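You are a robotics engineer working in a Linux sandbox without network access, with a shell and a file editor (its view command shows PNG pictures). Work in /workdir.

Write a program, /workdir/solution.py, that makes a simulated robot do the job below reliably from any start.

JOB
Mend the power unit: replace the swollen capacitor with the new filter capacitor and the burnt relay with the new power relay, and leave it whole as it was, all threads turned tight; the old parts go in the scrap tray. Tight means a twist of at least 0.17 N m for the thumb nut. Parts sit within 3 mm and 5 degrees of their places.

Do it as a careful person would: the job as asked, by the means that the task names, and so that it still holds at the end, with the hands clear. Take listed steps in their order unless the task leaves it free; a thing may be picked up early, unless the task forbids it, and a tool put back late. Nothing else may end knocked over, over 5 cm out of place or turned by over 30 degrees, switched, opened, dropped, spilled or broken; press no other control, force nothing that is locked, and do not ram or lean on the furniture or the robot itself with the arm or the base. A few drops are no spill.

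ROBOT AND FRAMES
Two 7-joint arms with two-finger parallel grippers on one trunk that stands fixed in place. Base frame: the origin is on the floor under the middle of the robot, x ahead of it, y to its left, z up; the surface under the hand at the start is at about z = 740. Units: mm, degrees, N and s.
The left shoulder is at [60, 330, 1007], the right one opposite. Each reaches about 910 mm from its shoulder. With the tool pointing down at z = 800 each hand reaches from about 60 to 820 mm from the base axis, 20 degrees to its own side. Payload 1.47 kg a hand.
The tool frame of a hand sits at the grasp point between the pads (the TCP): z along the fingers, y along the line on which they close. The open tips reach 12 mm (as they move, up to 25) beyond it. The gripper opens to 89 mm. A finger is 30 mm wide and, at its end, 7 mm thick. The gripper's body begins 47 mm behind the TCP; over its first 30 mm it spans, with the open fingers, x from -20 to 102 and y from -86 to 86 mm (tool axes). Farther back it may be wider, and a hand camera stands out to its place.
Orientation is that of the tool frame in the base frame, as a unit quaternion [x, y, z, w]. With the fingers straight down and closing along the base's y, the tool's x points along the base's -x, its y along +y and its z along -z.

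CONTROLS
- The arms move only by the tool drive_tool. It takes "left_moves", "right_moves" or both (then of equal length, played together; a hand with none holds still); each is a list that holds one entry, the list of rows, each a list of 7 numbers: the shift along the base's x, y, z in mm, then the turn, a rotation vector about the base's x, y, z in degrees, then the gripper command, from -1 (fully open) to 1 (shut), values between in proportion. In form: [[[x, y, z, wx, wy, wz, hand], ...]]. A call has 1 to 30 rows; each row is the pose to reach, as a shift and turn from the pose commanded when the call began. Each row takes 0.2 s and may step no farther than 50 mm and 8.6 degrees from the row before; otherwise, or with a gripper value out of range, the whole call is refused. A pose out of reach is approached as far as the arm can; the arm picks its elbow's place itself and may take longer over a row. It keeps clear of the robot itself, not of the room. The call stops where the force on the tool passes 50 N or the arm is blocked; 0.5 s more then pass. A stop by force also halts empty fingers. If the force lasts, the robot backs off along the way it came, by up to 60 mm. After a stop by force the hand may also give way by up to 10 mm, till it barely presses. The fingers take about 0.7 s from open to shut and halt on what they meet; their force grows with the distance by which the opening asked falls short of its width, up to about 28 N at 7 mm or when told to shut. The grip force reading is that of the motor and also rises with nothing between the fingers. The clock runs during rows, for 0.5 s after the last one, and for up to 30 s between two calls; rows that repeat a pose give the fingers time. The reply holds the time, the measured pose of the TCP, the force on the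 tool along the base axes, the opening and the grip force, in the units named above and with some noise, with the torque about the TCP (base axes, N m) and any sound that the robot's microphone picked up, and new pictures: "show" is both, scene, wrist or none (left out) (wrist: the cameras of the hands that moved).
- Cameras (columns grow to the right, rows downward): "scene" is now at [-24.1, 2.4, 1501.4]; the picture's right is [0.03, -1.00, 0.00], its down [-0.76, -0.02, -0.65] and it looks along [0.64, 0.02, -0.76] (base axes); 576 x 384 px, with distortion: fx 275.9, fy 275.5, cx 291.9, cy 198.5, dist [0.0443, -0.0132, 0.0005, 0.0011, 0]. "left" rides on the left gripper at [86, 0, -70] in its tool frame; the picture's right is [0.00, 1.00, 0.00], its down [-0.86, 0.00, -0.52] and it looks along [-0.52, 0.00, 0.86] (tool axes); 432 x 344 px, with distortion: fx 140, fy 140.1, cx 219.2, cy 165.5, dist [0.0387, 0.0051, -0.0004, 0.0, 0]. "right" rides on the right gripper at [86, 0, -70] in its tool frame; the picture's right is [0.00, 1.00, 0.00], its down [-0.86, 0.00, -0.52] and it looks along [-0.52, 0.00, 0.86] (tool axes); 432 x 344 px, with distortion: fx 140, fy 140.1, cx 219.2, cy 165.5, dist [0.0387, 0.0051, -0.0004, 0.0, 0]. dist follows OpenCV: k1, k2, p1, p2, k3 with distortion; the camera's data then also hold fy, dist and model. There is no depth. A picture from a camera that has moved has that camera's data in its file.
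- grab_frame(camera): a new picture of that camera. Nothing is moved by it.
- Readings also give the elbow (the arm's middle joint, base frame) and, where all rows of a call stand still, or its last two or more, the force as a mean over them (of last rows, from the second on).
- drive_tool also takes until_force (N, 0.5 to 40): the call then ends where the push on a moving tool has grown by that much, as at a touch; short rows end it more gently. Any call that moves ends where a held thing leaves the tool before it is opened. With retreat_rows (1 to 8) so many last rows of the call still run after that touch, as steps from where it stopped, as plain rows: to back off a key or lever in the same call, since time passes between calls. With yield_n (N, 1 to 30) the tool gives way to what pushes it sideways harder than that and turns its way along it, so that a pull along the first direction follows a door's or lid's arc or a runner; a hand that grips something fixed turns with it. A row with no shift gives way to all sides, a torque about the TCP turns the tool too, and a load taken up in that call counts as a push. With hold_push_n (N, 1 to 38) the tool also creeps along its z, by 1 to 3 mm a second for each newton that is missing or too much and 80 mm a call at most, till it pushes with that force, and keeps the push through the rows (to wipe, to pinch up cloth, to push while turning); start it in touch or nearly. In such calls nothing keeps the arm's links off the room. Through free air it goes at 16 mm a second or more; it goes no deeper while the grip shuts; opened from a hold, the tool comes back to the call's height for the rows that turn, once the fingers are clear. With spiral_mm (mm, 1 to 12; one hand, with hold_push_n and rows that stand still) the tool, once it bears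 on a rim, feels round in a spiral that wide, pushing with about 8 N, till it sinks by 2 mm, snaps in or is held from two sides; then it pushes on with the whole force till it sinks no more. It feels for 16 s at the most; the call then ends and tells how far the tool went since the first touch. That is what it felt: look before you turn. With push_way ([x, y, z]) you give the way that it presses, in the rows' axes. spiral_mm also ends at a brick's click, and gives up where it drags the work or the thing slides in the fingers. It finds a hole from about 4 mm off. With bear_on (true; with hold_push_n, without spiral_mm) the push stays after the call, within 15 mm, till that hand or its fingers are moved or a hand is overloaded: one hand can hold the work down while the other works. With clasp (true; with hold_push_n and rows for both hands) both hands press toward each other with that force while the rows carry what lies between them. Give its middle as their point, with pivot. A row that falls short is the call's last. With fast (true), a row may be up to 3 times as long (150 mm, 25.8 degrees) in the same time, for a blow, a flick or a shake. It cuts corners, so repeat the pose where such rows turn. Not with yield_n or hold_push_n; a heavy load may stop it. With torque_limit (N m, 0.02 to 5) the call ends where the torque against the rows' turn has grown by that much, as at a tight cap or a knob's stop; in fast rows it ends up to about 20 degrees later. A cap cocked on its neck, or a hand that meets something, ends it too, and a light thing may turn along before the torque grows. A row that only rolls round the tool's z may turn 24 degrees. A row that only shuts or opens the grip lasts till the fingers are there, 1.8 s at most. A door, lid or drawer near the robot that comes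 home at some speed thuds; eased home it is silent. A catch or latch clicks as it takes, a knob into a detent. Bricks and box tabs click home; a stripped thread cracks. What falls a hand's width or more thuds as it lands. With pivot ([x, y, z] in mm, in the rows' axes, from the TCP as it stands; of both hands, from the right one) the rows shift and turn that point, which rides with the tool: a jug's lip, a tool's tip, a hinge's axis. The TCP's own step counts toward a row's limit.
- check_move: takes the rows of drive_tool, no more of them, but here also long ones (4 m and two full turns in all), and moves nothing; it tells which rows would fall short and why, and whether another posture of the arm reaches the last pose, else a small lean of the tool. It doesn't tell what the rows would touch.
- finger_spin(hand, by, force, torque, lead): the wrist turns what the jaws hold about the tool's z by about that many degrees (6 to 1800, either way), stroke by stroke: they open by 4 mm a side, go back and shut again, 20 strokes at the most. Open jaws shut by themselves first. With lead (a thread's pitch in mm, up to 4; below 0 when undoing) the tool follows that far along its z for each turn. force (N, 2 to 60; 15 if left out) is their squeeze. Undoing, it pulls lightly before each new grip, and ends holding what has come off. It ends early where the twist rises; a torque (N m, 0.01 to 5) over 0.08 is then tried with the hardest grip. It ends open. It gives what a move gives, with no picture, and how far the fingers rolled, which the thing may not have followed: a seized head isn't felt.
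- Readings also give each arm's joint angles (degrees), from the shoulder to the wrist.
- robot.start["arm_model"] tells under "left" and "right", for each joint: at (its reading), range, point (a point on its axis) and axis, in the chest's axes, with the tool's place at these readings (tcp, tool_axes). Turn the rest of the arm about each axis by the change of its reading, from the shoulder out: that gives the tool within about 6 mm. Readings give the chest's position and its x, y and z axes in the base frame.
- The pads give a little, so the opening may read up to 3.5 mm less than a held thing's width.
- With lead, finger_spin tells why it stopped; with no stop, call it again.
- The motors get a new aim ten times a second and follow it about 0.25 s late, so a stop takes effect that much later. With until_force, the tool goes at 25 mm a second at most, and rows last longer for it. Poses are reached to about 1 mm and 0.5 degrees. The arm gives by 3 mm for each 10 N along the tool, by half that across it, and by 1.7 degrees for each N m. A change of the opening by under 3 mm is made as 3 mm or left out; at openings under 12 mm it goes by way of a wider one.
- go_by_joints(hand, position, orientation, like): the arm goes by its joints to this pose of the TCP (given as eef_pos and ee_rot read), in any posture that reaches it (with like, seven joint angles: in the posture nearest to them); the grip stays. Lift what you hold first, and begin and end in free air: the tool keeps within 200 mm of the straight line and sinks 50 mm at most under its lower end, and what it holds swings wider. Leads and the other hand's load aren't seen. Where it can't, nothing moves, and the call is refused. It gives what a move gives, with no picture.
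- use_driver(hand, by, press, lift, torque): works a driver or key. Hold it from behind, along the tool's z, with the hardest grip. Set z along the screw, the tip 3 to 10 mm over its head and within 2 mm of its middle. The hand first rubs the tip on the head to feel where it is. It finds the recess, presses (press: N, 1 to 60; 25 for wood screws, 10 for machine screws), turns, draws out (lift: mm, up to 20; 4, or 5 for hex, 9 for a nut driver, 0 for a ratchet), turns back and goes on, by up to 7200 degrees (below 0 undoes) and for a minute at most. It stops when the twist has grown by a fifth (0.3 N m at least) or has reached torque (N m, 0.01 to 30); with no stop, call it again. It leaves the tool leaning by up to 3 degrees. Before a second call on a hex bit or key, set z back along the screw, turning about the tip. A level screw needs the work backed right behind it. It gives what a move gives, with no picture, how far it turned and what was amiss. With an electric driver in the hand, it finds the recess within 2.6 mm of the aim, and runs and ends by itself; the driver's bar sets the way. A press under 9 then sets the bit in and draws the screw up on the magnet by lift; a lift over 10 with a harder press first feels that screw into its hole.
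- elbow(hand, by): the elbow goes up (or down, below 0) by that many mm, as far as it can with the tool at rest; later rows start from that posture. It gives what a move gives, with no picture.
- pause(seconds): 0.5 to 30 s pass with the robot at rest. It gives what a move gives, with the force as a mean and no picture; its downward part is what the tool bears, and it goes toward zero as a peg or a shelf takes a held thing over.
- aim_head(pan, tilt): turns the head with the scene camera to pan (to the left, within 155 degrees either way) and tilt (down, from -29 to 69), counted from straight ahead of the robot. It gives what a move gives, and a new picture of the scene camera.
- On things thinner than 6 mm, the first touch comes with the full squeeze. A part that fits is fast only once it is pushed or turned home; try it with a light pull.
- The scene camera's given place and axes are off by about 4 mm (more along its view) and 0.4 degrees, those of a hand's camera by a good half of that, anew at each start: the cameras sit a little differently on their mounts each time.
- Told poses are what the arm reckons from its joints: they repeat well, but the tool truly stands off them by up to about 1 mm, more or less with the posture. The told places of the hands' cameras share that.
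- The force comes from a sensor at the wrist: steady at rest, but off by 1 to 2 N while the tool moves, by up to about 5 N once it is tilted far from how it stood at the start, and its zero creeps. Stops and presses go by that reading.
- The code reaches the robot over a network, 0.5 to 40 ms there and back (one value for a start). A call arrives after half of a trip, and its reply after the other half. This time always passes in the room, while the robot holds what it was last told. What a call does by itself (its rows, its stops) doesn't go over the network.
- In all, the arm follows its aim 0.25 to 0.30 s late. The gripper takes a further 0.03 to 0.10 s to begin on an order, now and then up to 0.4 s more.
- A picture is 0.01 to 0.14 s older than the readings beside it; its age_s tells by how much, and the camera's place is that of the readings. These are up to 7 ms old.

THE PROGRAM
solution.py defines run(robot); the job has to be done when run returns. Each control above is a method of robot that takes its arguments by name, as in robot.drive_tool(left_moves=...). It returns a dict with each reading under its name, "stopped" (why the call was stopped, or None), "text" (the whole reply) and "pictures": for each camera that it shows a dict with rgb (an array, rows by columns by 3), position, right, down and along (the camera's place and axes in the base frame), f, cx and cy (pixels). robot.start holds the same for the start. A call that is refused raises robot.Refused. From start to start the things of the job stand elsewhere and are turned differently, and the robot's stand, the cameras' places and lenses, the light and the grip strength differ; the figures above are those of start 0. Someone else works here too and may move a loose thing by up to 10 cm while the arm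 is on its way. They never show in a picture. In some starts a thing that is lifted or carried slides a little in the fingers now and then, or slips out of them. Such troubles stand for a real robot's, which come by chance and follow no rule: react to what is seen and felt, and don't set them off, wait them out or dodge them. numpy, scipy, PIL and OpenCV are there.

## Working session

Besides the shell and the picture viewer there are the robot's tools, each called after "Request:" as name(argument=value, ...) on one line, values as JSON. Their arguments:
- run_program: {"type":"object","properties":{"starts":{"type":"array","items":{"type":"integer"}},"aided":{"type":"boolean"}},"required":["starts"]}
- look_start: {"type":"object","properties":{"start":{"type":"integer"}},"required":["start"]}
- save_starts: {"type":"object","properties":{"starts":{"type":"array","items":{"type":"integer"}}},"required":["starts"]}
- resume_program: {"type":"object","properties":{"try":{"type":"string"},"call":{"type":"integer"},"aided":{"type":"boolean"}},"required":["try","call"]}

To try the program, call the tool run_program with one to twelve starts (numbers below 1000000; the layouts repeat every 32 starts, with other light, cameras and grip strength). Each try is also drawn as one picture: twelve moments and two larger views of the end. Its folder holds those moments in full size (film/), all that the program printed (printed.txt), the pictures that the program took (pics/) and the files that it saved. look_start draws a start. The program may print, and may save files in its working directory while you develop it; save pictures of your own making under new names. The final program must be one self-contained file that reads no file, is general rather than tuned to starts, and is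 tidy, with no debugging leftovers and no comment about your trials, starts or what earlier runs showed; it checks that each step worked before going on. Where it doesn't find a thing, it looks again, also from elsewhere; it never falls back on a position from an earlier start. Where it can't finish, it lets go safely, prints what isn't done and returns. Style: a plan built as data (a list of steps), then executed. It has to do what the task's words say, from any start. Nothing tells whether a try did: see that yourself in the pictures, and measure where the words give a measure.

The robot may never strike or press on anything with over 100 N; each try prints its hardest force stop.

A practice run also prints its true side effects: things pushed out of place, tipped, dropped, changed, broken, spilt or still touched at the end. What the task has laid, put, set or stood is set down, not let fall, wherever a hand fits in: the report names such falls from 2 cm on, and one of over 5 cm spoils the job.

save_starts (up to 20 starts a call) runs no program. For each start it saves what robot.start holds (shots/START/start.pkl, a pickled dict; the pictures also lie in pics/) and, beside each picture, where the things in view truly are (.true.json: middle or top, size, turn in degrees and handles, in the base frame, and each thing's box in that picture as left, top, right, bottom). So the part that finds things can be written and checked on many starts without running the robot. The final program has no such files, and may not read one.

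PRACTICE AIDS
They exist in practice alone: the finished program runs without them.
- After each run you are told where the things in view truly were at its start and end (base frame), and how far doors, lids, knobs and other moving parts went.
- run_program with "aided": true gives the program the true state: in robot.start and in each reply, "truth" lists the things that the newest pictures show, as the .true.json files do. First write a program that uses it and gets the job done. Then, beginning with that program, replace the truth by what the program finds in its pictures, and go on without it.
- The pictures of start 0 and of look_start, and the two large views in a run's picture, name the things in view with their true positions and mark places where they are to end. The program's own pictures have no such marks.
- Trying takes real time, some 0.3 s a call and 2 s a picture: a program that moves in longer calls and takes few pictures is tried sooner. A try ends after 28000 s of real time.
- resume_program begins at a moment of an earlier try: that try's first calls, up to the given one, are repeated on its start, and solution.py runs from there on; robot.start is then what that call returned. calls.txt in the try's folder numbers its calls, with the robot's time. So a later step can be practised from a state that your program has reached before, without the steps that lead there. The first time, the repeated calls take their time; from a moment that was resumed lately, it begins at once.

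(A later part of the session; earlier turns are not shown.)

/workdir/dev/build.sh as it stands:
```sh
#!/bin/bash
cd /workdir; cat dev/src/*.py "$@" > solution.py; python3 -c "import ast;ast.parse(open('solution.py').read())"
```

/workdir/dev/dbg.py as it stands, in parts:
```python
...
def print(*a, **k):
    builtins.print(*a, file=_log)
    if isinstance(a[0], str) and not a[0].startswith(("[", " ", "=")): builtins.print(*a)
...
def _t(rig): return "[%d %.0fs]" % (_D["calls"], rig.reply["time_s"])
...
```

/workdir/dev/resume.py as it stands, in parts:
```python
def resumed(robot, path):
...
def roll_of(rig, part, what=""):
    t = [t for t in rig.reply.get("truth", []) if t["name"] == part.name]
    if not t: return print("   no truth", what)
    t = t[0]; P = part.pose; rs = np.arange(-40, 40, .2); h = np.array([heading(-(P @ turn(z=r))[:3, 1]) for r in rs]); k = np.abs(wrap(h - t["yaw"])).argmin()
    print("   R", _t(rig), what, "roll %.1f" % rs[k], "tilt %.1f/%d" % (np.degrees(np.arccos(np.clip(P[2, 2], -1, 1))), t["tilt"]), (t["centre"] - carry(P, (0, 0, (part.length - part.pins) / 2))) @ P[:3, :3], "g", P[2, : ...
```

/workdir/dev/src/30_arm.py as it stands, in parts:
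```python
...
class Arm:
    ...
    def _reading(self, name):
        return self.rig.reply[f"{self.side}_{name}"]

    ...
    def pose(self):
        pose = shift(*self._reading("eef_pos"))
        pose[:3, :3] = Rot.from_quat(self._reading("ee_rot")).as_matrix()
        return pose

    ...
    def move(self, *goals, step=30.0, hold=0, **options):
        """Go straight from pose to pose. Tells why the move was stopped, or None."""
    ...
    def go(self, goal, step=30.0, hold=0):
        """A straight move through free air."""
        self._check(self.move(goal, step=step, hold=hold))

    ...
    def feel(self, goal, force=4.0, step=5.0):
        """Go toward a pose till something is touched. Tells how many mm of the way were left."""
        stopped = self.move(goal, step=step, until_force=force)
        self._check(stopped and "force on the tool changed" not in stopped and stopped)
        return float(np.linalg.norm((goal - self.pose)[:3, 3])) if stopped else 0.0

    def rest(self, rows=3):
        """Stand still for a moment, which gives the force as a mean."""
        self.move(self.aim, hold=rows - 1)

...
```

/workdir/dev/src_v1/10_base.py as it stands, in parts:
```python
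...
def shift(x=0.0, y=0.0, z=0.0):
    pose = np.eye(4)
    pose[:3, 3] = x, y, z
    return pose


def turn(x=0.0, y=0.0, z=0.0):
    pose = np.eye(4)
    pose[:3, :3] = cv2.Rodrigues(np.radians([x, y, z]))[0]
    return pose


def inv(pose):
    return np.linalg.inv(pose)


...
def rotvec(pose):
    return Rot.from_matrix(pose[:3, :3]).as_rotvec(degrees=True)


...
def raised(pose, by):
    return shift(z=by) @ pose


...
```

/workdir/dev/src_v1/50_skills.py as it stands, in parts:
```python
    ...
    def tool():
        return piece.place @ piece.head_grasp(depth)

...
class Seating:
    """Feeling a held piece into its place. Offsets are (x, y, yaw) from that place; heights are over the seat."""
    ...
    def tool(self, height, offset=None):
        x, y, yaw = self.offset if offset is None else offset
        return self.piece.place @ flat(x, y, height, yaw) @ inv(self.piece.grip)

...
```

```bash
cd /workdir; cat dev/src/50_skills.py dev/src/90_plan.py
```

```text
# ---------------------------------------------------------------- picking up and setting down

STAND_OFF = 55.0
CARRY = TABLE + 160.0


def withdraw(arm):
    """Let go of anything that isn't properly held, and back away from the work."""
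    if not arm.held and arm.command > 0.9:
        arm.open(min(arm.width + 16, OPEN))
    near = arm.hand_gap([arm.aim], arm.rig.obstacles()) < 25 or apart(arm.aim, arm.other.aim) < 120
    back = arm.aim @ shift(z=-50 * near)
    arm.move(back, raised(back, max(CARRY - back[2, 3], 0)), step=15)


def choose_grasp(rig, arm, piece, offering):
    """The handiest grasp that has room and is in reach, with the opening for it; or None."""
    boxes = rig.room() + rig.obstacles(piece, floor=0)

    def cost(grasp):
        turned = np.linalg.norm(rotvec(grasp[1] @ inv(FINGERS_DOWN)))
        return grasp[0] + 0.05 * turned

    roomy = 0
    for _, tool in sorted(piece.grasps(offering), key=cost):
        way = [tool @ shift(z=-back) for back in (STAND_OFF, STAND_OFF / 2, 0)]
        opening = next((piece.width + play for play in (24, 18, 12)
                        if arm.hand_gap(way, boxes, piece.width + play) > 1), None)
        if opening and arm.reaches(*way, width=opening):
            return tool, opening
        roomy += bool(opening)
        if roomy > 25:
            break
    return None


def pick_up(rig, arm, piece, offering=False):
    """Take a loose piece, whose pose is known, from above and lift it. Tells whether the hand can get at it."""
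    for _ in range(5):
        grasp = choose_grasp(rig, arm, piece, offering)
        if not grasp:
            return False
        tool, opening = grasp
        ready = tool @ shift(z=-STAND_OFF)
        if apart(ready, arm.aim) < 8 and np.linalg.norm(rotvec(ready @ inv(arm.aim))) < 10:
            break
        arm.open(opening)
        arm.travel(ready, [tool])
        rig.watch(arm, piece)
    else:
        raise Slipped(f"the {piece.name} can't be made out well enough")
    arm.go(ready)
    if arm.feel(tool) > 7:
        raise Slipped(f"the {arm.side} hand met something on its way to the {piece.name}")
    arm.shut()
    if not arm.grips(piece):
        raise Slipped(f"the {arm.side} hand missed the {piece.name}")
    arm.hold(piece)
    arm.go(raised(arm.aim, 70), step=12)
    if offering:
        rig.regrip(arm, arm.look())
    return True


def set_down(rig, arm, pose):
    """Lower the held piece to this pose till it rests, let go and lift the hand."""
    piece = arm.held
    tool = pose @ inv(piece.grip)
    arm.travel(raised(tool, 70), [tool])
    arm.go(raised(tool, 22), step=15)
    if not 4 < arm.feel(raised(tool, -12), force=3, step=3) < 20:
        rig.check_holds()
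        rig.taken.append(box(pose, (-10, 10), (-10, 10), (-20, 20)))
        raise Slipped(f"the {piece.name} didn't come to rest where it should")
    rig.check_holds()
    arm.move(arm.pose)
    arm.open(piece.width + 16)
    arm.go(raised(arm.aim, 70), step=15)


def lay_aside(rig, arm, wish, yaws):
    """Set the held piece down on bare table, as near to the wished spot as may be."""
    piece, boxes = arm.held, rig.room() + rig.obstacles(floor=-5)
    for pose in rig.free_poses(piece, wish, yaws)[:400:3]:
        way = [raised(pose, up) @ inv(piece.grip) for up in (70, 0)]
        if arm.hand_gap(way, boxes, piece.width + 16) > 1 and arm.reaches(*way):
            return set_down(rig, arm, pose)
    raise Failed(f"there is no free spot for the {piece.name}")


def fetch(rig, arm, piece, offering=False):
    """Get a loose piece into this hand. If the hand can't take it as it lies, move it to a better spot first."""
    for _ in range(3):
        if piece.holder is arm:
            return
        if not piece.holder:
            for hand in (arm, arm.other):
                if rig.inspect(hand, piece):
                    if hand is arm and pick_up(rig, arm, piece, offering):
                        return
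                    if pick_up(rig, hand, piece):
                        break
            else:
                raise Slipped(f"neither hand can get at the {piece.name}")
        handy = 180 - heading(-piece.pose[:3, 2]) if piece.lies else -heading(piece.pose[:3, 0])
        lay_aside(rig, piece.holder, rig.unit.middle[:2] + (-140, 30),
                  [handy + off for off in (0, 30, -30, 60, -60, 90, -90, 120, -120)])
    raise Slipped(f"the {piece.name} won't come to lie well")


# ---------------------------------------------------------------- from hand to hand

def taking_pose(part, pose):
    """The right hand's pose for taking the offered part by its head, as deep as the left hand allows; or None."""
    left = part.holder
    theirs, ours = hand_balls(part.width), np.vstack([hand_balls(part.width + play) for play in (0, 10, 22)])
    for depth in np.arange(21.0, 9.0, -0.5):
        tool = pose @ part.head_grasp(depth)
        between = np.linalg.norm(carry(tool, ours[:, :3])[:, None] - carry(left.pose, theirs[:, :3]), axis=-1)
        if (between - ours[:, 3:] - theirs[:, 3]).min() > 2:
            return tool
    return None


def offering_pose(rig, part):
    """A pose in which the left hand shows the part's head to the right hand, and both arms have room."""
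    left, right, boxes = rig.left, rig.right, rig.room() + rig.obstacles()
    level = turn(x=180) @ aligning(-part.grip[:3, 2], (1, 0, 0))
    level = shift(*-carry(level @ part.grip, part.bounds[0].pose[:3, 3])) @ level
    for offset in ((-140, -20, 160), (-140, -90, 180), (-170, 30, 200)):
        for bearing, dip in ((60, 20), (80, 20), (40, 20), (90, 0)):
            for roll in (0, 45, -45, 90, -90):
                tool = shift(*offset + rig.unit.pose[:3, 3]) @ turn(z=bearing) @ turn(y=dip) @ turn(x=roll) @ level
                ways = [[tool @ part.grip @ turn(z=angle) @ part.head_grasp(depth) for depth in (-15, 21)]
                        for angle in (0, 90, 180, 270)]
                if (left.hand_gap([tool], boxes) > 15 and right.hand_gap(sum(ways, []), boxes) > 10
                        and left.reaches(tool, tool @ shift(z=-50)) and all(right.reaches(*way) for way in ways)):
                    return tool
    raise Slipped(f"there is no room to pass the {part.name} from hand to hand")


def read_key(rig, part, view):
    """Turn the held part's frame so that its key mark is at -y. Tells whether the view shows that mark."""
    holder = part.holder
    pose = rig.held_pose(part, view, (1.5, 1.5, 1.5, 1, 1.2, 1)) if apart(view.tool, holder.pose) > 1 else part.pose
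    angle = (read_stripe if part.is_round else read_label)(view, pose)
    if angle is not None and part.is_round:
        fine, _ = snap(part.shape + STRIPE, pose @ turn(z=angle), [view], (0.3, 0.3, 0.1, 0.1, 0.1, 5), pose)
        angle = rotvec(inv(pose) @ fine)[2]
    if angle is not None:
        part.grip = part.grip @ turn(z=angle)
    return angle is not None


def hand_over(rig, part):
    """The right hand takes the part from the left one by its head, with the key mark under one finger."""
    left, right = rig.left, rig.right
    tool = offering_pose(rig, part)
    left.travel(tool, [tool @ shift(z=-50)])
    right.open(part.width + 22)
    view = left.look()
    rig.regrip(left, view)
    if part.is_round:
        viewpoints = [over(0, 0, part.length + 40, 90 + angle) for angle in (60, -60, 120, -120, 180, 0)]
    else:
        viewpoints = [turn(z=angle) @ part.head_grasp(-15) for angle in (0, 90, -90, 180)]
    while not read_key(rig, part, view):
        if not viewpoints:
            raise Slipped(f"the {part.name}'s key mark can't be made out")
        right.travel(part.pose @ viewpoints.pop(0))
        view = right.look()
    ready = part.pose @ part.head_grasp(-15)
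    if apart(view.tool, ready) > 3:
        right.travel(ready, [part.pose @ part.head_grasp(21)])
        view = right.look()
    pose = rig.held_pose(part, view, (1, 1, 1, 0.3, 0.5, 0.3))
    tool = taking_pose(part, pose)
    if tool is None:
        withdraw(right)
        rig.park(right)
        lay_aside(rig, left, rig.unit.middle[:2] + (-140, 60), range(0, 360, 30))
        raise Slipped(f"too little of the {part.name} stands out of the left hand")
    right.go(shift(*26 * pose[:3, 2]) @ tool)
    if right.feel(tool) > 3:
        raise Slipped(f"the right hand met something on its way to the {part.name}")
    right.shut()
    if not right.grips(part):
        raise Slipped(f"the right hand missed the {part.name}")
    left.open(part.width + 22)
    right.hold(part, pose)
    left.go(left.aim @ shift(z=-50))
    rig.park(left)


# ---------------------------------------------------------------- work on the unit

def hover(rig, arm, tool_for, height):
    """Bring a hand over a place on the unit and measure the unit from there. Gives the last view."""
    rig.park(arm.other)
    for _ in range(4):
        rig.find(rig.unit)
        arm.travel(raised(tool_for(), height), [tool_for()])
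        view, off = rig.watch(arm, rig.unit)
        if off < 12:
            return view
    raise Slipped("the power unit can't be made out well enough")


def grip_fitted(rig, arm, piece, depth):
    """Shut a hand on a piece that sits on the unit."""
    def tool():
        return piece.place @ piece.head_grasp(depth)

    rig.find(rig.unit)
    arm.open()
    hover(rig, arm, tool, CARRY - tool()[2, 3])
    arm.open(piece.width + 20)
    arm.go(raised(tool(), depth + 8))
    if arm.feel(tool()) > 3:
        raise Slipped(f"the {arm.side} hand met something on its way to the {piece.name}")
    arm.shut()
    if not arm.grips(piece):
        raise Slipped(f"the {arm.side} hand missed the {piece.name}")


def lift_off(arm, piece):
    """Draw the gripped piece straight up from the unit."""
    arm.hold(piece)
    arm.go(raised(arm.aim, 24), step=3)
    arm.go(at_height(arm.aim, CARRY), step=15)


class Seating:
    """Feeling a held piece into its place. Offsets are (x, y, yaw) from that place; heights are over the seat."""

    def __init__(self, rig, piece, heights):
        self.rig, self.arm, self.piece, self.offset = rig, piece.holder, piece, (0, 0, 0)
        rig.regrip(self.arm, hover(rig, self.arm, lambda: self.tool(0), heights[0]))
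        for height in heights[1:]:
            self.arm.go(self.tool(height), step=12)
            view, off = rig.watch(self.arm, rig.unit)
            rig.regrip(self.arm, view)
            if off > 8:
                raise Slipped("the power unit has moved")
        self.arm.rest()
        self.zero, self.rim = self.arm.force, None

    def tool(self, height, offset=None):
        x, y, yaw = self.offset if offset is None else offset
        return self.piece.place @ flat(x, y, height, yaw) @ inv(self.piece.grip)

    @property
    def height(self):
        return (self.arm.pose - self.tool(0))[2, 3]

    def _peck(self, offset):
        self.arm.move(self.tool(self.rim + 3), self.tool(self.rim + 3, offset), self.tool(self.rim + 3, offset),
                      self.tool(self.rim - 3.5, offset), step=2.5, hold=3)
        self.offset = offset
        self.rig.check_holds()
        return self.height

    def enter(self, aside, offsets):
        """Touch the rim beside the opening, then tap at these offsets till the piece sinks lower than that."""
        self.offset = (0, aside, 0)
        self.arm.go(self.tool(17), step=8)
        if not self.arm.feel(self.tool(-2), force=3, step=2) or self.height > 15:
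            raise Slipped(f"the {self.piece.name} didn't meet the unit where it should")
        self.rim = self.height
        self.rim = max(self._peck(self.offset), self._peck((0, -aside, 0)))
        if not any(self._peck(offset) < self.rim - 0.9 for offset in offsets):
            raise Slipped(f"the {self.piece.name} found no way in")

    def let_go(self):
        self.arm.move(self.arm.pose)
        self.arm.open(self.piece.width + 16)
        self.piece.fitted = True
        self.arm.go(at_height(self.arm.aim, CARRY), step=15)


def tapping_pattern(x, y, yaw, rings):
    """Offsets in steps of these sizes, the likeliest first."""
    steps = np.array(np.meshgrid(*[np.arange(-count, count + 1) for count in rings])).reshape(3, -1).T
    unlikely = np.sum((steps / (np.array(rings) + 0.01)) ** 2, 1)
    return [tuple(step * (x, y, yaw)) for step in steps[np.argsort(unlikely, kind="stable")][:30]]


def plug(rig, part):
    """Feel the part's pins into the socket, push it home and try it with a light pull."""
    seating, arm = Seating(rig, part, (80, 35)), part.holder
    seating.enter(3.5, tapping_pattern(1.8, 1.3, 3.5, (3, 1, 2 if part.is_round else 1)))
    for _ in range(24):
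        force = arm.force - seating.zero
        if "snap" in str(arm.rig.reply.get("heard")) or abs(force[2]) > 32:
            break
        arm.move(shift(*0.3 * force[:2], -1.5) @ arm.aim, hold=2)
    seated = seating.height
    arm.move(raised(arm.pose, 2.5), step=3, hold=3)
    if seated > seating.rim - 6.5 or seating.height > seated + 2:
        raise Slipped(f"the {part.name} didn't snap home")
    seating.let_go()


def cover(rig, guard):
    """Feel the guard over the stud, then turn it a little till it drops over its pegs."""
    seating, arm = Seating(rig, guard, (78, 30)), guard.holder
    seating.enter(5, tapping_pattern(1.6, 1.6, 0, (3, 2, 0)))
    x, y, _ = seating.offset
    for yaw in (0, 1.5, -1.5, 3, -3, 4.5, -4.5):
        arm.move(seating.tool(seating.rim - 2), seating.tool(seating.rim - 2, (x, y, yaw)), step=3)
        seating.offset = x, y, yaw
        arm.feel(seating.tool(seating.rim - 14), force=5, step=2)
        if seating.height < seating.rim - 7:
            return seating.let_go()
    raise Slipped("the guard won't go down over its pegs")


TIGHT = 0.17


def tighten(arm, nut):
    """Run the nut down its thread, and try with a slow turn that it bears more than the twist that is asked for."""
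    for _ in range(8):
        if "twist" not in arm.spin(by=1800, lead=1, torque=1.5 * TIGHT):
            continue
        arm.shut()
        if not arm.grips(nut):
            break
        start, slack = arm.aim, arm.twist
        stopped = arm.move(*[start @ turn(z=angle) for angle in np.arange(1.0, 16.0)], torque_limit=1.25 * TIGHT)
        twist = abs(arm.twist - slack)
        arm.open(nut.width + 16)
        if stopped or twist > 1.15 * TIGHT:
            return
    raise Slipped("the thumb nut doesn't come tight")


# ---------------------------------------------------------------- the steps of the job

def survey(rig):
    """Find the table, then the unit and all that stands round it."""
    arms = (rig.left, rig.right)
    if not rig.table:
        rig.table = find_table([arm.view_of(rig.robot.start["pictures"][arm.side]) for arm in arms])
    for nudge in (shift(z=-40), shift(x=60), shift(x=-120)):
        if not rig.table:
            rig.right.go(nudge @ rig.right.aim)
            rig.table = find_table([arm.look() for arm in arms])
    if not rig.table:
        raise Failed("the table is nowhere to be seen")
    needed = [thing for thing in rig.things if not thing.fitted]
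    for views in rig.overviews():
        for thing in needed:
            if thing.pose is None and (thing is rig.unit or rig.unit.pose is not None):
                rig.spot(thing, views)
        if all(thing.pose is not None for thing in needed if thing is not rig.poster):
            return
    raise Failed("not to be seen: " + ", ".join(thing.name for thing in needed if thing.pose is None))


def unscrew(rig, arm, nut):
    """Spin the nut off its stud and lay it aside."""
    if nut.fitted:
        grip_fitted(rig, arm, nut, 11)
        if not any("come off" in arm.spin(by=-1800, lead=-1) for _ in range(8)):
            raise Slipped("the thumb nut doesn't come off")
        arm.hold(nut, arm.pose @ inv(nut.head_grasp(11)))
        arm.go(at_height(arm.aim, CARRY), step=10)
    if nut.holder:
        lay_aside(rig, arm, rig.unit.middle[:2] + (-140, -50), [yaw - heading(nut.pose[:3, 0]) for yaw in (0, 180)])
    rig.find(nut)


def uncover(rig, arm, guard):
    """Lift the guard off and stand it aside."""
    if guard.fitted:
        grip_fitted(rig, arm, guard, 24)
        lift_off(arm, guard)
    if guard.holder:
        lay_aside(rig, arm, rig.unit.middle[:2] + (-150, -170),
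                  [yaw - heading(guard.pose[:3, 0]) for yaw in (0, -45, -90, 45)])
    rig.find(guard)


def pull(rig, arm, part):
    """Pull an old part from its socket."""
    if part.fitted:
        grip_fitted(rig, arm, part, 22)
        lift_off(arm, part)


def view_tray(rig, arm):
    view = rig.inspect(arm, rig.tray, 150)
    if not view:
        raise Slipped("the scrap tray is out of reach")
    return view


def tray_has_gained(rig, arm):
    """Look into the tray, and tell whether there is more scrap in it than at the last look."""
    arm.open()
    view, points = view_tray(rig, arm), grid((-60, 61), (-45, 46), 18, 3)
    scrap = points[view.shows("brown", carry(rig.tray.pose, points)) > 0.3]
    if len(scrap) < len(rig.scrap) + 30:
        return False
    rig.scrap = scrap
    return True


def discard(rig, arm, part):
    """Set an old part down on a free spot in the tray."""
    if part.pose is None and tray_has_gained(rig, arm):
        return
    fetch(rig, arm, part)
    view_tray(rig, arm)
    tray, boxes = rig.tray.pose, rig.room() + rig.obstacles(floor=-5)
    spots = grid((-40, 41), (-20, 21), 0, 10).reshape(-1, 3)
    room = np.linalg.norm(spots[:, None, :2] - rig.scrap[:, :2], axis=-1)
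    room = np.sort(np.c_[room, np.full((len(spots), 4), 45)], 1)[:, 3]
    along = wrap(heading(tray[:3, 0]) - heading(-arm.pose[:3, 0]), 180)
    for spot in spots[np.argsort(0.2 * np.linalg.norm(spots, axis=1) - room)]:
        for yaw in (along, wrap(along + 90, 180)):
            pose = part.resting(*carry(tray, spot)[:2], TABLE + TRAY_FLOOR, yaw)
            way = [raised(pose, up) @ inv(part.grip) for up in (70, 0)]
            if arm.hand_gap(way, boxes, part.width + 16) > -2 and arm.reaches(*way):
                set_down(rig, arm, pose)
                part.seen = None
                if tray_has_gained(rig, arm):
                    return
                raise Slipped(f"the {part.name} isn't in the scrap tray")
    raise Slipped("there is no free spot in the scrap tray")


def renew(rig, arm, part):
    """Plug a new part into its socket."""
    if part.holder is not arm:
        fetch(rig, arm.other, part, offering=True)
        hand_over(rig, part)
    plug(rig, part)


def put_back(rig, arm, guard):
    """Put the guard back over the parts."""
    fetch(rig, arm, guard)
    if guard.grip[1, 1] < 0:
        guard.grip = guard.grip @ turn(z=180)
    cover(rig, guard)


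def screw_on(rig, arm, nut):
    """Start the nut on its stud and turn it tight."""
    if not nut.fitted:
        fetch(rig, arm, nut)
        nut.grip = nut.grip @ turn(z=heading(nut.grip[1, :3]) - 90)
        Seating(rig, nut, (40,)).enter(5, tapping_pattern(2.2, 2.2, 0, (2, 1, 0)))
        nut.holder, nut.fitted, arm.held = None, True, None
    else:
        grip_fitted(rig, arm, nut, 11)
    tighten(arm, nut)
    arm.go(at_height(arm.aim, CARRY), step=15)


def stand_clear(rig):
    for arm in (rig.right, rig.left):
        rig.park(arm)


# The steps after a vital one can't be taken unless it has worked.
Step = namedtuple("Step", "what action hand piece vital", defaults=[None, None, True])
PLAN = [
    Step("find the unit, the tray and the new parts", survey),
    Step("take the thumb nut off", unscrew, "left", "thumb nut"),
    Step("take the guard off", uncover, "left", "guard"),
    Step("pull the swollen capacitor", pull, "right", "swollen capacitor"),
    Step("put the swollen capacitor in the scrap tray", discard, "right", "swollen capacitor", vital=False),
    Step("plug in the filter capacitor", renew, "right", "filter capacitor"),
    Step("pull the burnt relay", pull, "right", "burnt relay"),
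    Step("put the burnt relay in the scrap tray", discard, "right", "burnt relay", vital=False),
    Step("plug in the power relay", renew, "right", "power relay"),
    Step("put the guard back", put_back, "left", "guard"),
    Step("screw the thumb nut tight", screw_on, "left", "thumb nut"),
    Step("take the hands clear", stand_clear),
]
ATTEMPTS = 6


def carry_out(rig, step):
    """Do a step. Each attempt goes on from what the one before has left."""
    arguments = (getattr(rig, step.hand), rig.pieces[step.piece]) if step.piece else ()
    for _ in range(ATTEMPTS):
        try:
            return step.action(rig, *arguments)
        except Slipped as trouble:
            print(f"{step.what}: {trouble}")
            for arm in (rig.right, rig.left):
                withdraw(arm)
    raise Failed(f"{ATTEMPTS} attempts went wrong")


def let_go_safely(rig):
    """Set down whatever the hands hold, and take them away."""
    for arm in (rig.right, rig.left):
        try:
            withdraw(arm)
            if arm.held:
                lay_aside(rig, arm, arm.pose[:2, 3], range(0, 360, 45))
            rig.park(arm)
        except (Slipped, Failed) as trouble:
            print(f"clearing the {arm.side} hand: {trouble}")


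def run(robot):
    rig, undone = Rig(robot), list(PLAN)
    for step in PLAN:
        try:
            carry_out(rig, step)
            undone.remove(step)
        except Failed as trouble:
            print(f"Can't {step.what}: {trouble}.")
            if rig.table:
                let_go_safely(rig)
            if step.vital:
                break
    print("Not done: " + "; ".join(step.what for step in undone) if undone else "The power unit is mended.")
```

```bash
cd /workdir; cat dev/dbg.py dev/resume.py dev/x1.py dev/x_peck.py dev/show.py
```

```text
# ================= DEV LOGGING =================
import pickle, time, traceback, sys, builtins
_log = open("log.txt", "w", buffering=1)
def print(*a, **k):
    builtins.print(*a, file=_log)
    if isinstance(a[0], str) and not a[0].startswith(("[", " ", "=")): builtins.print(*a)
np.set_printoptions(precision=1, suppress=True, linewidth=200)
_D = dict(n=0, calls=0, truth={}, fits=[])
_NAMES = {"guard": "vented guard"}
def _t(rig): return "[%d %.0fs]" % (_D["calls"], rig.reply["time_s"])
_call = Rig.call
def _call2(s, name, **kw):
    try: r = _call(s, name, **kw); _D["calls"] += 1
    except s.robot.Refused as e:
        print(_t(s), "REFUSED", name, e, getattr(s, kw.get("hand", "left")).joints, {k: np.array(v) for k, v in kw.items() if k != "hand"}); raise
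    a = s.left if kw.get("hand") == "left" or "left_moves" in kw else s.right
    ex = {k: v for k, v in s.reply.items() if 'joints allow' not in k and not k.startswith(('left_', 'right_', 'hardest', 'stops so', 'chest', 'head', 'time', 'text', 'pictures', 'truth', 'stopped', 'arm_model'))}
    if ex or (r and 'force on the tool changed' not in r): print(_t(s), name, str(ex)[:150], str(r)[:110], 'z %.1f w %.1f' % (a.pose[2, 3], a.width))
    return r
Rig.call = _call2
def _slim(rig): return {k: v for k, v in rig.reply.items() if k not in ("pictures", "text")}
def _state(rig):
    return dict(reply=_slim(rig), table=rig.table, scrap=rig.scrap, taken=[tuple(b) for b in rig.taken], calls=_D["calls"],
                things={t.name: (t.seen, t.fitted, t.holder and t.holder.side, getattr(t, "grip", None)) for t in rig.things},
                arms={a.side: (a.aim, a.command, a.mounts) for a in (rig.left, rig.right)}, overview=[getattr(v, "raw", None) for v in rig.overview], n=_D["n"], start=_D["start"])
_wd = withdraw
def withdraw(arm):
    if arm.side == "right": pickle.dump(_state(arm.rig), open("trouble%03d.pkl" % _D["calls"], "wb"))
    _wd(arm)
def _look(s):
    s.rest(1)
    rep = s.rig.robot.grab_frame(camera=s.side); _D["calls"] += 1
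    _D["truth"] = {t['name']: t for t in rep.get('truth', [])}; _D["n"] += 1
    n = len(s.mounts); v = s.view_of(rep["pictures"][s.side]); v.n = _D["n"]; v.raw = (rep["pictures"][s.side], v.tool, v.width, inv(v.tool) @ v.pose)
    if len(s.mounts) > n: print("   mount", s.side, (inv(NOMINAL_MOUNT) @ s.mounts[-1][0])[:3, 3], "%.2f" % s.mounts[-1][1])
    pickle.dump(dict(reply=_slim(s.rig), pic=rep["pictures"][s.side], truth=_D["truth"], tool=s.pose, w=s.width, side=s.side, mount=inv(v.tool) @ v.pose, table=s.rig.table, call=_D["calls"],
                     state={t.name: (t.pose, t.fitted, t.holder and t.holder.side) for t in s.rig.things}, other=s.other.pose, full=dict(_state(s.rig), overview=None)), open("v%03d.pkl" % v.n, "wb"))
    return v
Arm.look = _look
def _err(thing, pose, axes=LEVEL):
    t = _D["truth"].get(_NAMES.get(thing.name, thing.name))
    if pose is None: return "none"
    c = carry(pose, (0, 0, (thing.length - thing.pins) / 2) if isinstance(thing, Piece) else (0, 0, 45 if 'unit' in thing.name else 11))
    lies = abs(pose[2, 2]) < 0.7
    yaw = heading(-pose[:3, 2]) if lies else heading(pose[:3, 0]) - 90 * ('tray' not in thing.name)
    out = "at %s yaw %.1f tilt %.0f" % (c, yaw, np.degrees(np.arccos(np.clip(pose[2, 2], -1, 1))))
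    if t: out += " ERR %s yaw %.1f (tilt %s)" % ((c - t['centre']) @ axes[:3, :3], wrap(yaw - t['yaw']), t['tilt'])
    return out
_settle = Rig._settle
def _settle2(s, thing, pose, views, *a, **k):
    r = _settle(s, thing, pose, views, *a, **k); _D["fits"].append(round(float(r[1]), 2)); return r
Rig._settle = _settle2
_spot = Rig.spot
def _spot2(s, thing, views, *a, **k):
    _D["fits"] = []; t = time.process_time(); r = _spot(s, thing, views, *a, **k)
    print(_t(s), "v%d" % getattr(views[-1], 'n', 0), "spot", thing.name, _err(thing, thing.seen), sorted(_D["fits"])[::-1][:3], "%.1fs" % (time.process_time() - t))
    pickle.dump((thing.name, thing.seen), open("f%03d_%s.pkl" % (getattr(views[-1], 'n', 0), thing.name[:7].replace(' ', '_')), "wb")); return r
Rig.spot = _spot2
_held = Rig.held_pose
def _held2(s, piece, view, *a):
    _D["fits"] = []; r = _held(s, piece, view, *a); ax = piece.holder.pose
    print(_t(s), "v%d" % view.n, "held", piece.name, "moved", (carry(r, piece.shape.middle) - carry(piece.pose, piece.shape.middle)) @ ax[:3, :3], rotvec(r @ inv(piece.pose)) @ ax[:3, :3], _D["fits"], "ERR" + _err(piece, r, ax).partition("ERR")[2])
    pickle.dump((piece.name, r), open("f%03d_%s.pkl" % (view.n, piece.name[:7].replace(' ', '_')), "wb")); return r
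Rig.held_pose = _held2
_rk = read_key
def read_key(rig, part, view):
    g = part.grip; r = _rk(rig, part, view); print("   key", r, "%.1f" % rotvec(inv(g) @ part.grip)[2]); return r
_pk = Seating._peck
def _pk2(s, o):
    r = _pk(s, o); print("   peck", np.array(o, float), "h %.2f rim %.2f" % (r, s.rim), s.arm.force - s.zero, "at", (s.arm.pose - s.tool(0, (0, 0, 0)))[:2, 3]); return r
Seating._peck = _pk2
_lg = Seating.let_go
def _lg2(s):
    print("   let go h %.2f rim %.2f" % (s.height, s.rim), s.arm.force - s.zero); _lg(s)
Seating.let_go = _lg2
_shut = Arm.shut
def _shut2(s):
    r = _shut(s); print(_t(s.rig), "shut", s.side, r, "grip", s._reading("gripper_force"), s.force); return r
Arm.shut = _shut2
_co = carry_out
def carry_out(rig, step):
    pickle.dump(_state(rig), open("step%02d.pkl" % PLAN.index(step), "wb"))
    t = time.time(); print("==", step.what, _t(rig)); _co(rig, step); print("   real %.0fs" % (time.time() - t))
_thg = tray_has_gained
def tray_has_gained(rig, arm):
    n = len(rig.scrap); r = _thg(rig, arm); print("   tray", n, len(rig.scrap), r); return r
_run = run
def run(robot):
    _D["start"] = {k: v for k, v in robot.start.items() if k != "pictures"}
    try: _run(robot)
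    except Exception: print(traceback.format_exc())

def resumed(robot, path):
    st = pickle.load(open("/workdir/runs/" + path, "rb"))
    if "full" in st: st = st["full"]
    _D.update(start=st["start"], calls=st["calls"], n=st["n"])
    class Stub: start = st["start"]
    g = Rig(Stub); g.robot, g.reply = robot, st["reply"]
    g.table = st['table']; g.scrap = st['scrap']; g.taken = [Box(*b) for b in st['taken']]
    for t in g.things:
        t.seen, t.fitted, h, t.grip = st['things'][t.name]
        if h: t.holder = getattr(g, h); t.holder.held = t
    for a in (g.left, g.right): a.aim, a.command, a.mounts = st['arms'][a.side]
    for raw in st["overview"] or []:
        v = View(*raw).without_hand(); v.raw = raw; g.overview.append(v)
    return g
def truth(rig, name, what=""):
    t = [t for t in rig.reply.get("truth", []) if t["name"] == name]
    print("   T", _t(rig), what, t and (t[0]["centre"], t[0]["yaw"], t[0]["tilt"]), "L", rig.left.force, rig.left.width, "R", rig.right.force, rig.right.width)
def go_on(robot, path, first, last=None):
    g = resumed(robot, path)
    global Rig
    PLAN_ALL = list(PLAN)
    for step in PLAN_ALL[first:last]:
        try: carry_out(g, step)
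        except Failed as trouble:
            print(f"Can't {step.what}: {trouble}."); break
def roll_of(rig, part, what=""):
    t = [t for t in rig.reply.get("truth", []) if t["name"] == part.name]
    if not t: return print("   no truth", what)
    t = t[0]; P = part.pose; rs = np.arange(-40, 40, .2); h = np.array([heading(-(P @ turn(z=r))[:3, 1]) for r in rs]); k = np.abs(wrap(h - t["yaw"])).argmin()
    print("   R", _t(rig), what, "roll %.1f" % rs[k], "tilt %.1f/%d" % (np.degrees(np.arccos(np.clip(P[2, 2], -1, 1))), t["tilt"]), (t["centre"] - carry(P, (0, 0, (part.length - part.pins) / 2))) @ P[:3, :3], "g", P[2, :3], "w", part.holder.width)
def plug(rig, part):
    right = rig.right; tool = lambda h: part.place @ shift(z=h) @ inv(part.grip)
    view = hover(rig, right, lambda: shift(x=-25) @ tool(0), 78); rig.regrip(right, view)
    U, sh = snap(SOCKETS + Shape([], [], [], UNIT.solids), rig.unit.pose, rig._masked([view], [part]), (1.5, 1.5, 0, 0, 0, 0)); print("   sock", (U - rig.unit.pose)[:3, 3], sh); rig.unit.seen = U
    right.go(tool(78)); right.go(tool(35)); rig.regrip(right, right.look()); roll_of(rig, part, "low")
    right.rest(); print("  ", rig.reply["text"][:900])
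    pickle.dump(_state(rig), open("low.pkl", "wb")); print("   saved at", _D["calls"])
    raise SystemError("stop")
def _run(robot):
    rig = resumed(robot, "015_start1/s117.pkl"); left, right = rig.left, rig.right; part = rig.pieces["filter capacitor"]; N = part.name
    view = right.look()
    pose = part.pose @ shift(y=0); pose, _ = snap(part.shape, pose, [view], (0.3, 1, 1, 0.3, 0.3, 0.3), left.pose); tool = taking_pose(part, pose)
    print("   tool in part", (inv(pose) @ tool)[:3, 3], "left in part", (inv(pose) @ left.pose)[:3, 3])
    right.go(shift(*26 * pose[:3, 2]) @ tool); right.feel(tool); right.shut(); left.open(part.width + 22); right.hold(part, pose)
    left.go(left.aim @ shift(z=-50)); right.look(); left.look(); roll_of(rig, part, "left back")
    rig.park(left); roll_of(rig, part, "parked")
    tool = lambda h: part.place @ shift(z=h) @ inv(part.grip)
    Q = [[34.5,27.6,-6,98.2,74.6,56.6,117.3],[37.8,30.3,-8,81.8,48.4,56.2,90.7],[38.2,39.3,-5.6,73.1,15.6,52.4,68.9],[38.4,48.5,-3.2,64,-16.7,48.8,46.7]]
    for q in Q:
        for p in poses_between(right.aim, right.chain.forward(q)[0][0], 40, 20): right.go(p)
    roll_of(rig, part, "there")
    right.go(shift(x=-25) @ tool(78)); view, _ = rig.watch(right, rig.unit); rig.regrip(right, view)
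    U, sh = snap(SOCKETS + Shape([], [], [], UNIT.solids), rig.unit.pose, rig._masked([view], [part]), (1.5, 1.5, 0, 0, 0, 0)); print("   sock", (U - rig.unit.pose)[:3, 3], sh); rig.unit.seen = U
    right.go(tool(78)); right.go(tool(35)); rig.regrip(right, right.look()); roll_of(rig, part, "low")
    S = Seating.__new__(Seating); S.rig, S.arm, S.piece, S.offset = rig, right, part, (0, 3.5, 0)
    right.rest(); S.zero = right.force; z0 = np.array(right._reading("ft_torque"))
    right.go(S.tool(17), step=8); right.feel(S.tool(-2), force=3, step=2); S.rim = S.height; S.rim = S._peck(S.offset)
    def pk(o):
        S._peck(o); print("      torque", np.round(1000 * (np.array(right._reading("ft_torque")) - z0)), right.reply if 0 else "")
    for o in [(0, 0, a) for a in (0, -12, -8, -6, -4, -2, 0, 2, 4, 6, 8, 12)]: pk(o)
    roll_of(rig, part, "pecked")
    for o in [(x, 0, 0) for x in (-3, -2, -1, 1, 2, 3)] + [(0, y, 0) for y in (-2, -1, 1, 2)]: pk(o)
    roll_of(rig, part, "pecked")
    right.go(S.tool(35)); right.look(); roll_of(rig, part, "up")
# usage: show.py run n[:size] ...   draws saved views with the fits made in them
from vis import *
SH={'power_u':UNIT,'scrap_t':TRAY,'poster':POSTER,'thumb_n':NUT,'guard':GUARD,'swollen':OLD_CAPACITOR,'burnt_r':OLD_RELAY,'filter_':CAPACITOR+STRIPE,'power_r':RELAY}
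def rundir(r): return glob.glob(f'/workdir/runs/{r}*')[0]
def load(r,n):
    d=pickle.load(open(f'{rundir(r)}/v{n:03d}.pkl','rb')); return View(d['pic'],d['tool'],d['w'],d['mount']).without_hand(),d
if __name__=='__main__':
    ims=[]; r=None
    for a in sys.argv[1:]:
        if '_' in a: r=a; continue
        p=a.split(':'); n=int(p[0]); v,d=load(r,n)
        items=[(SH[f.split('/')[-1][5:-4]],pickle.load(open(f,'rb'))[1]) for f in sorted(glob.glob(f'{rundir(r)}/f{n:03d}_*'))]
        items=[i for i in items if i[1] is not None]; items.sort(key=lambda i:len(i[0].edges) if i[0] is not UNIT else 1e5)
        if len(p)>1:
            size=int(p[1]); c=(float(p[2]),float(p[3])) if len(p)>2 else None if items else (216,180)
            ims.append(draw(v,items,size,400/size,centre=c,text=f'{r} {n}'))
        else: ims.append(draw(v,items,(432,344),1.25,centre=(216,172),text=f'{r} {n}'))
    sheet(ims,3 if any(':' not in a and '_' not in a for a in sys.argv[1:]) else 4)
```

```bash
cd /workdir; cat > dev/x1.py <<'EOF'
def _run(robot):
    rig = resumed(robot, "022_start0/low.pkl"); right = rig.right; part = rig.pieces["filter capacitor"]
    S = Seating.__new__(Seating); S.rig, S.arm, S.piece, S.offset = rig, right, part, (0, 0, 12)
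    right.rest(); S.zero = right.force; z0 = np.array(right._reading("ft_torque"))
    def rep(what):
        p = inv(part.place) @ part.pose
        print("  ", _t(rig), what, "xyh", p[:3, 3], "rot", rotvec(p), "F", right.force - S.zero, "T", np.round(1000 * (np.array(right._reading("ft_torque")) - z0)), rig.reply["stopped"], rig.reply.get("heard"))
    def about(yaw):
        c = shift(*part.pose[:3, 3]); return c @ turn(z=yaw) @ inv(c)
    for start, lim in ((12, 0.06), (-12, 0.06), (-18, 0.1)):
        S.offset = (0, 0, start)
        right.go(S.tool(17), step=8); right.feel(S.tool(-2), force=3, step=2); rep("touch")
        a = right.aim
        right.move(*[about(-np.sign(start) * k) @ a for k in np.arange(1, 25) * abs(start) / 12], hold_push_n=4, push_way=[0, 0, -1], torque_limit=lim); rep("sweep"); print("     ", rig.reply["text"][:400].replace("\n", " | "))
        right.aim = right.pose; right.rest(); rep("rest"); roll_of(rig, part)
        right.move(raised(right.aim, 8), step=3); rep("up")
    # stepwise
    S.offset = (0, 0, 14); right.go(S.tool(17), step=8); right.feel(S.tool(-2), force=3, step=2); h = S.height - 2.5
    for yaw in range(14, -9, -2):
        right.move(S.tool(h, (0, 0, yaw)), hold=2); rep("yaw %d" % yaw)
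    right.move(raised(right.aim, 12), step=3); roll_of(rig, part)
EOF
dev/build.sh dev/dbg.py dev/resume.py dev/x1.py
```

```text
(no output)
```

Request:
resume_program(try="022_start0", call=142, aided=true)

```text
start 0: the program ran to its end; ended at 412 s after 31 calls; force stops 0; side effects: psu capacitor is still touched; picture: runs/023_start0/film.png
truly, at the start (base frame, mm): vented guard middle [615.0, 32.0, 795.0], turned -90.0 degrees; filter capacitor middle [683.0, 349.0, 755.0], turned -145.0 degrees; power relay middle [520.0, 245.0, 753.0], turned -159.0 degrees; thumb nut middle [615.0, 32.0, 829.0], turned -90.0 degrees; burnt relay middle [584.0, 32.0, 788.0], turned -90.0 degrees; psu scrap top [558.0, -181.0, 744.0], turned -19.0 degrees; scrap tray middle [558.0, -181.0, 751.0], turned -19.0 degrees; power unit middle [615.0, 80.0, 785.0], turned -90.0 degrees
truly, at the end (base frame, mm): vented guard middle [445.0, -81.0, 768.0], turned 180.0 degrees; filter capacitor middle [643.0, 31.0, 810.0], turned -104.0 degrees; power relay middle [520.0, 245.0, 753.0], turned -159.0 degrees; thumb nut middle [475.0, 25.0, 746.0], turned 87.0 degrees; swollen capacitor middle [532.0, -172.0, 759.0], turned -109.0 degrees; burnt relay middle [581.0, 31.0, 788.0], turned -91.0 degrees; psu scrap top [558.0, -180.0, 744.0], turned -19.0 degrees; power unit middle [613.0, 79.0, 785.0], turned -91.0 degrees; scrap tray middle [558.0, -180.0, 751.0], turned -19.0 degrees; leaflet middle [899.0, -2.0, 873.0], turned -87.0 degrees; spares holder middle [702.0, 265.0, 747.0], turned -92.0 degrees
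```

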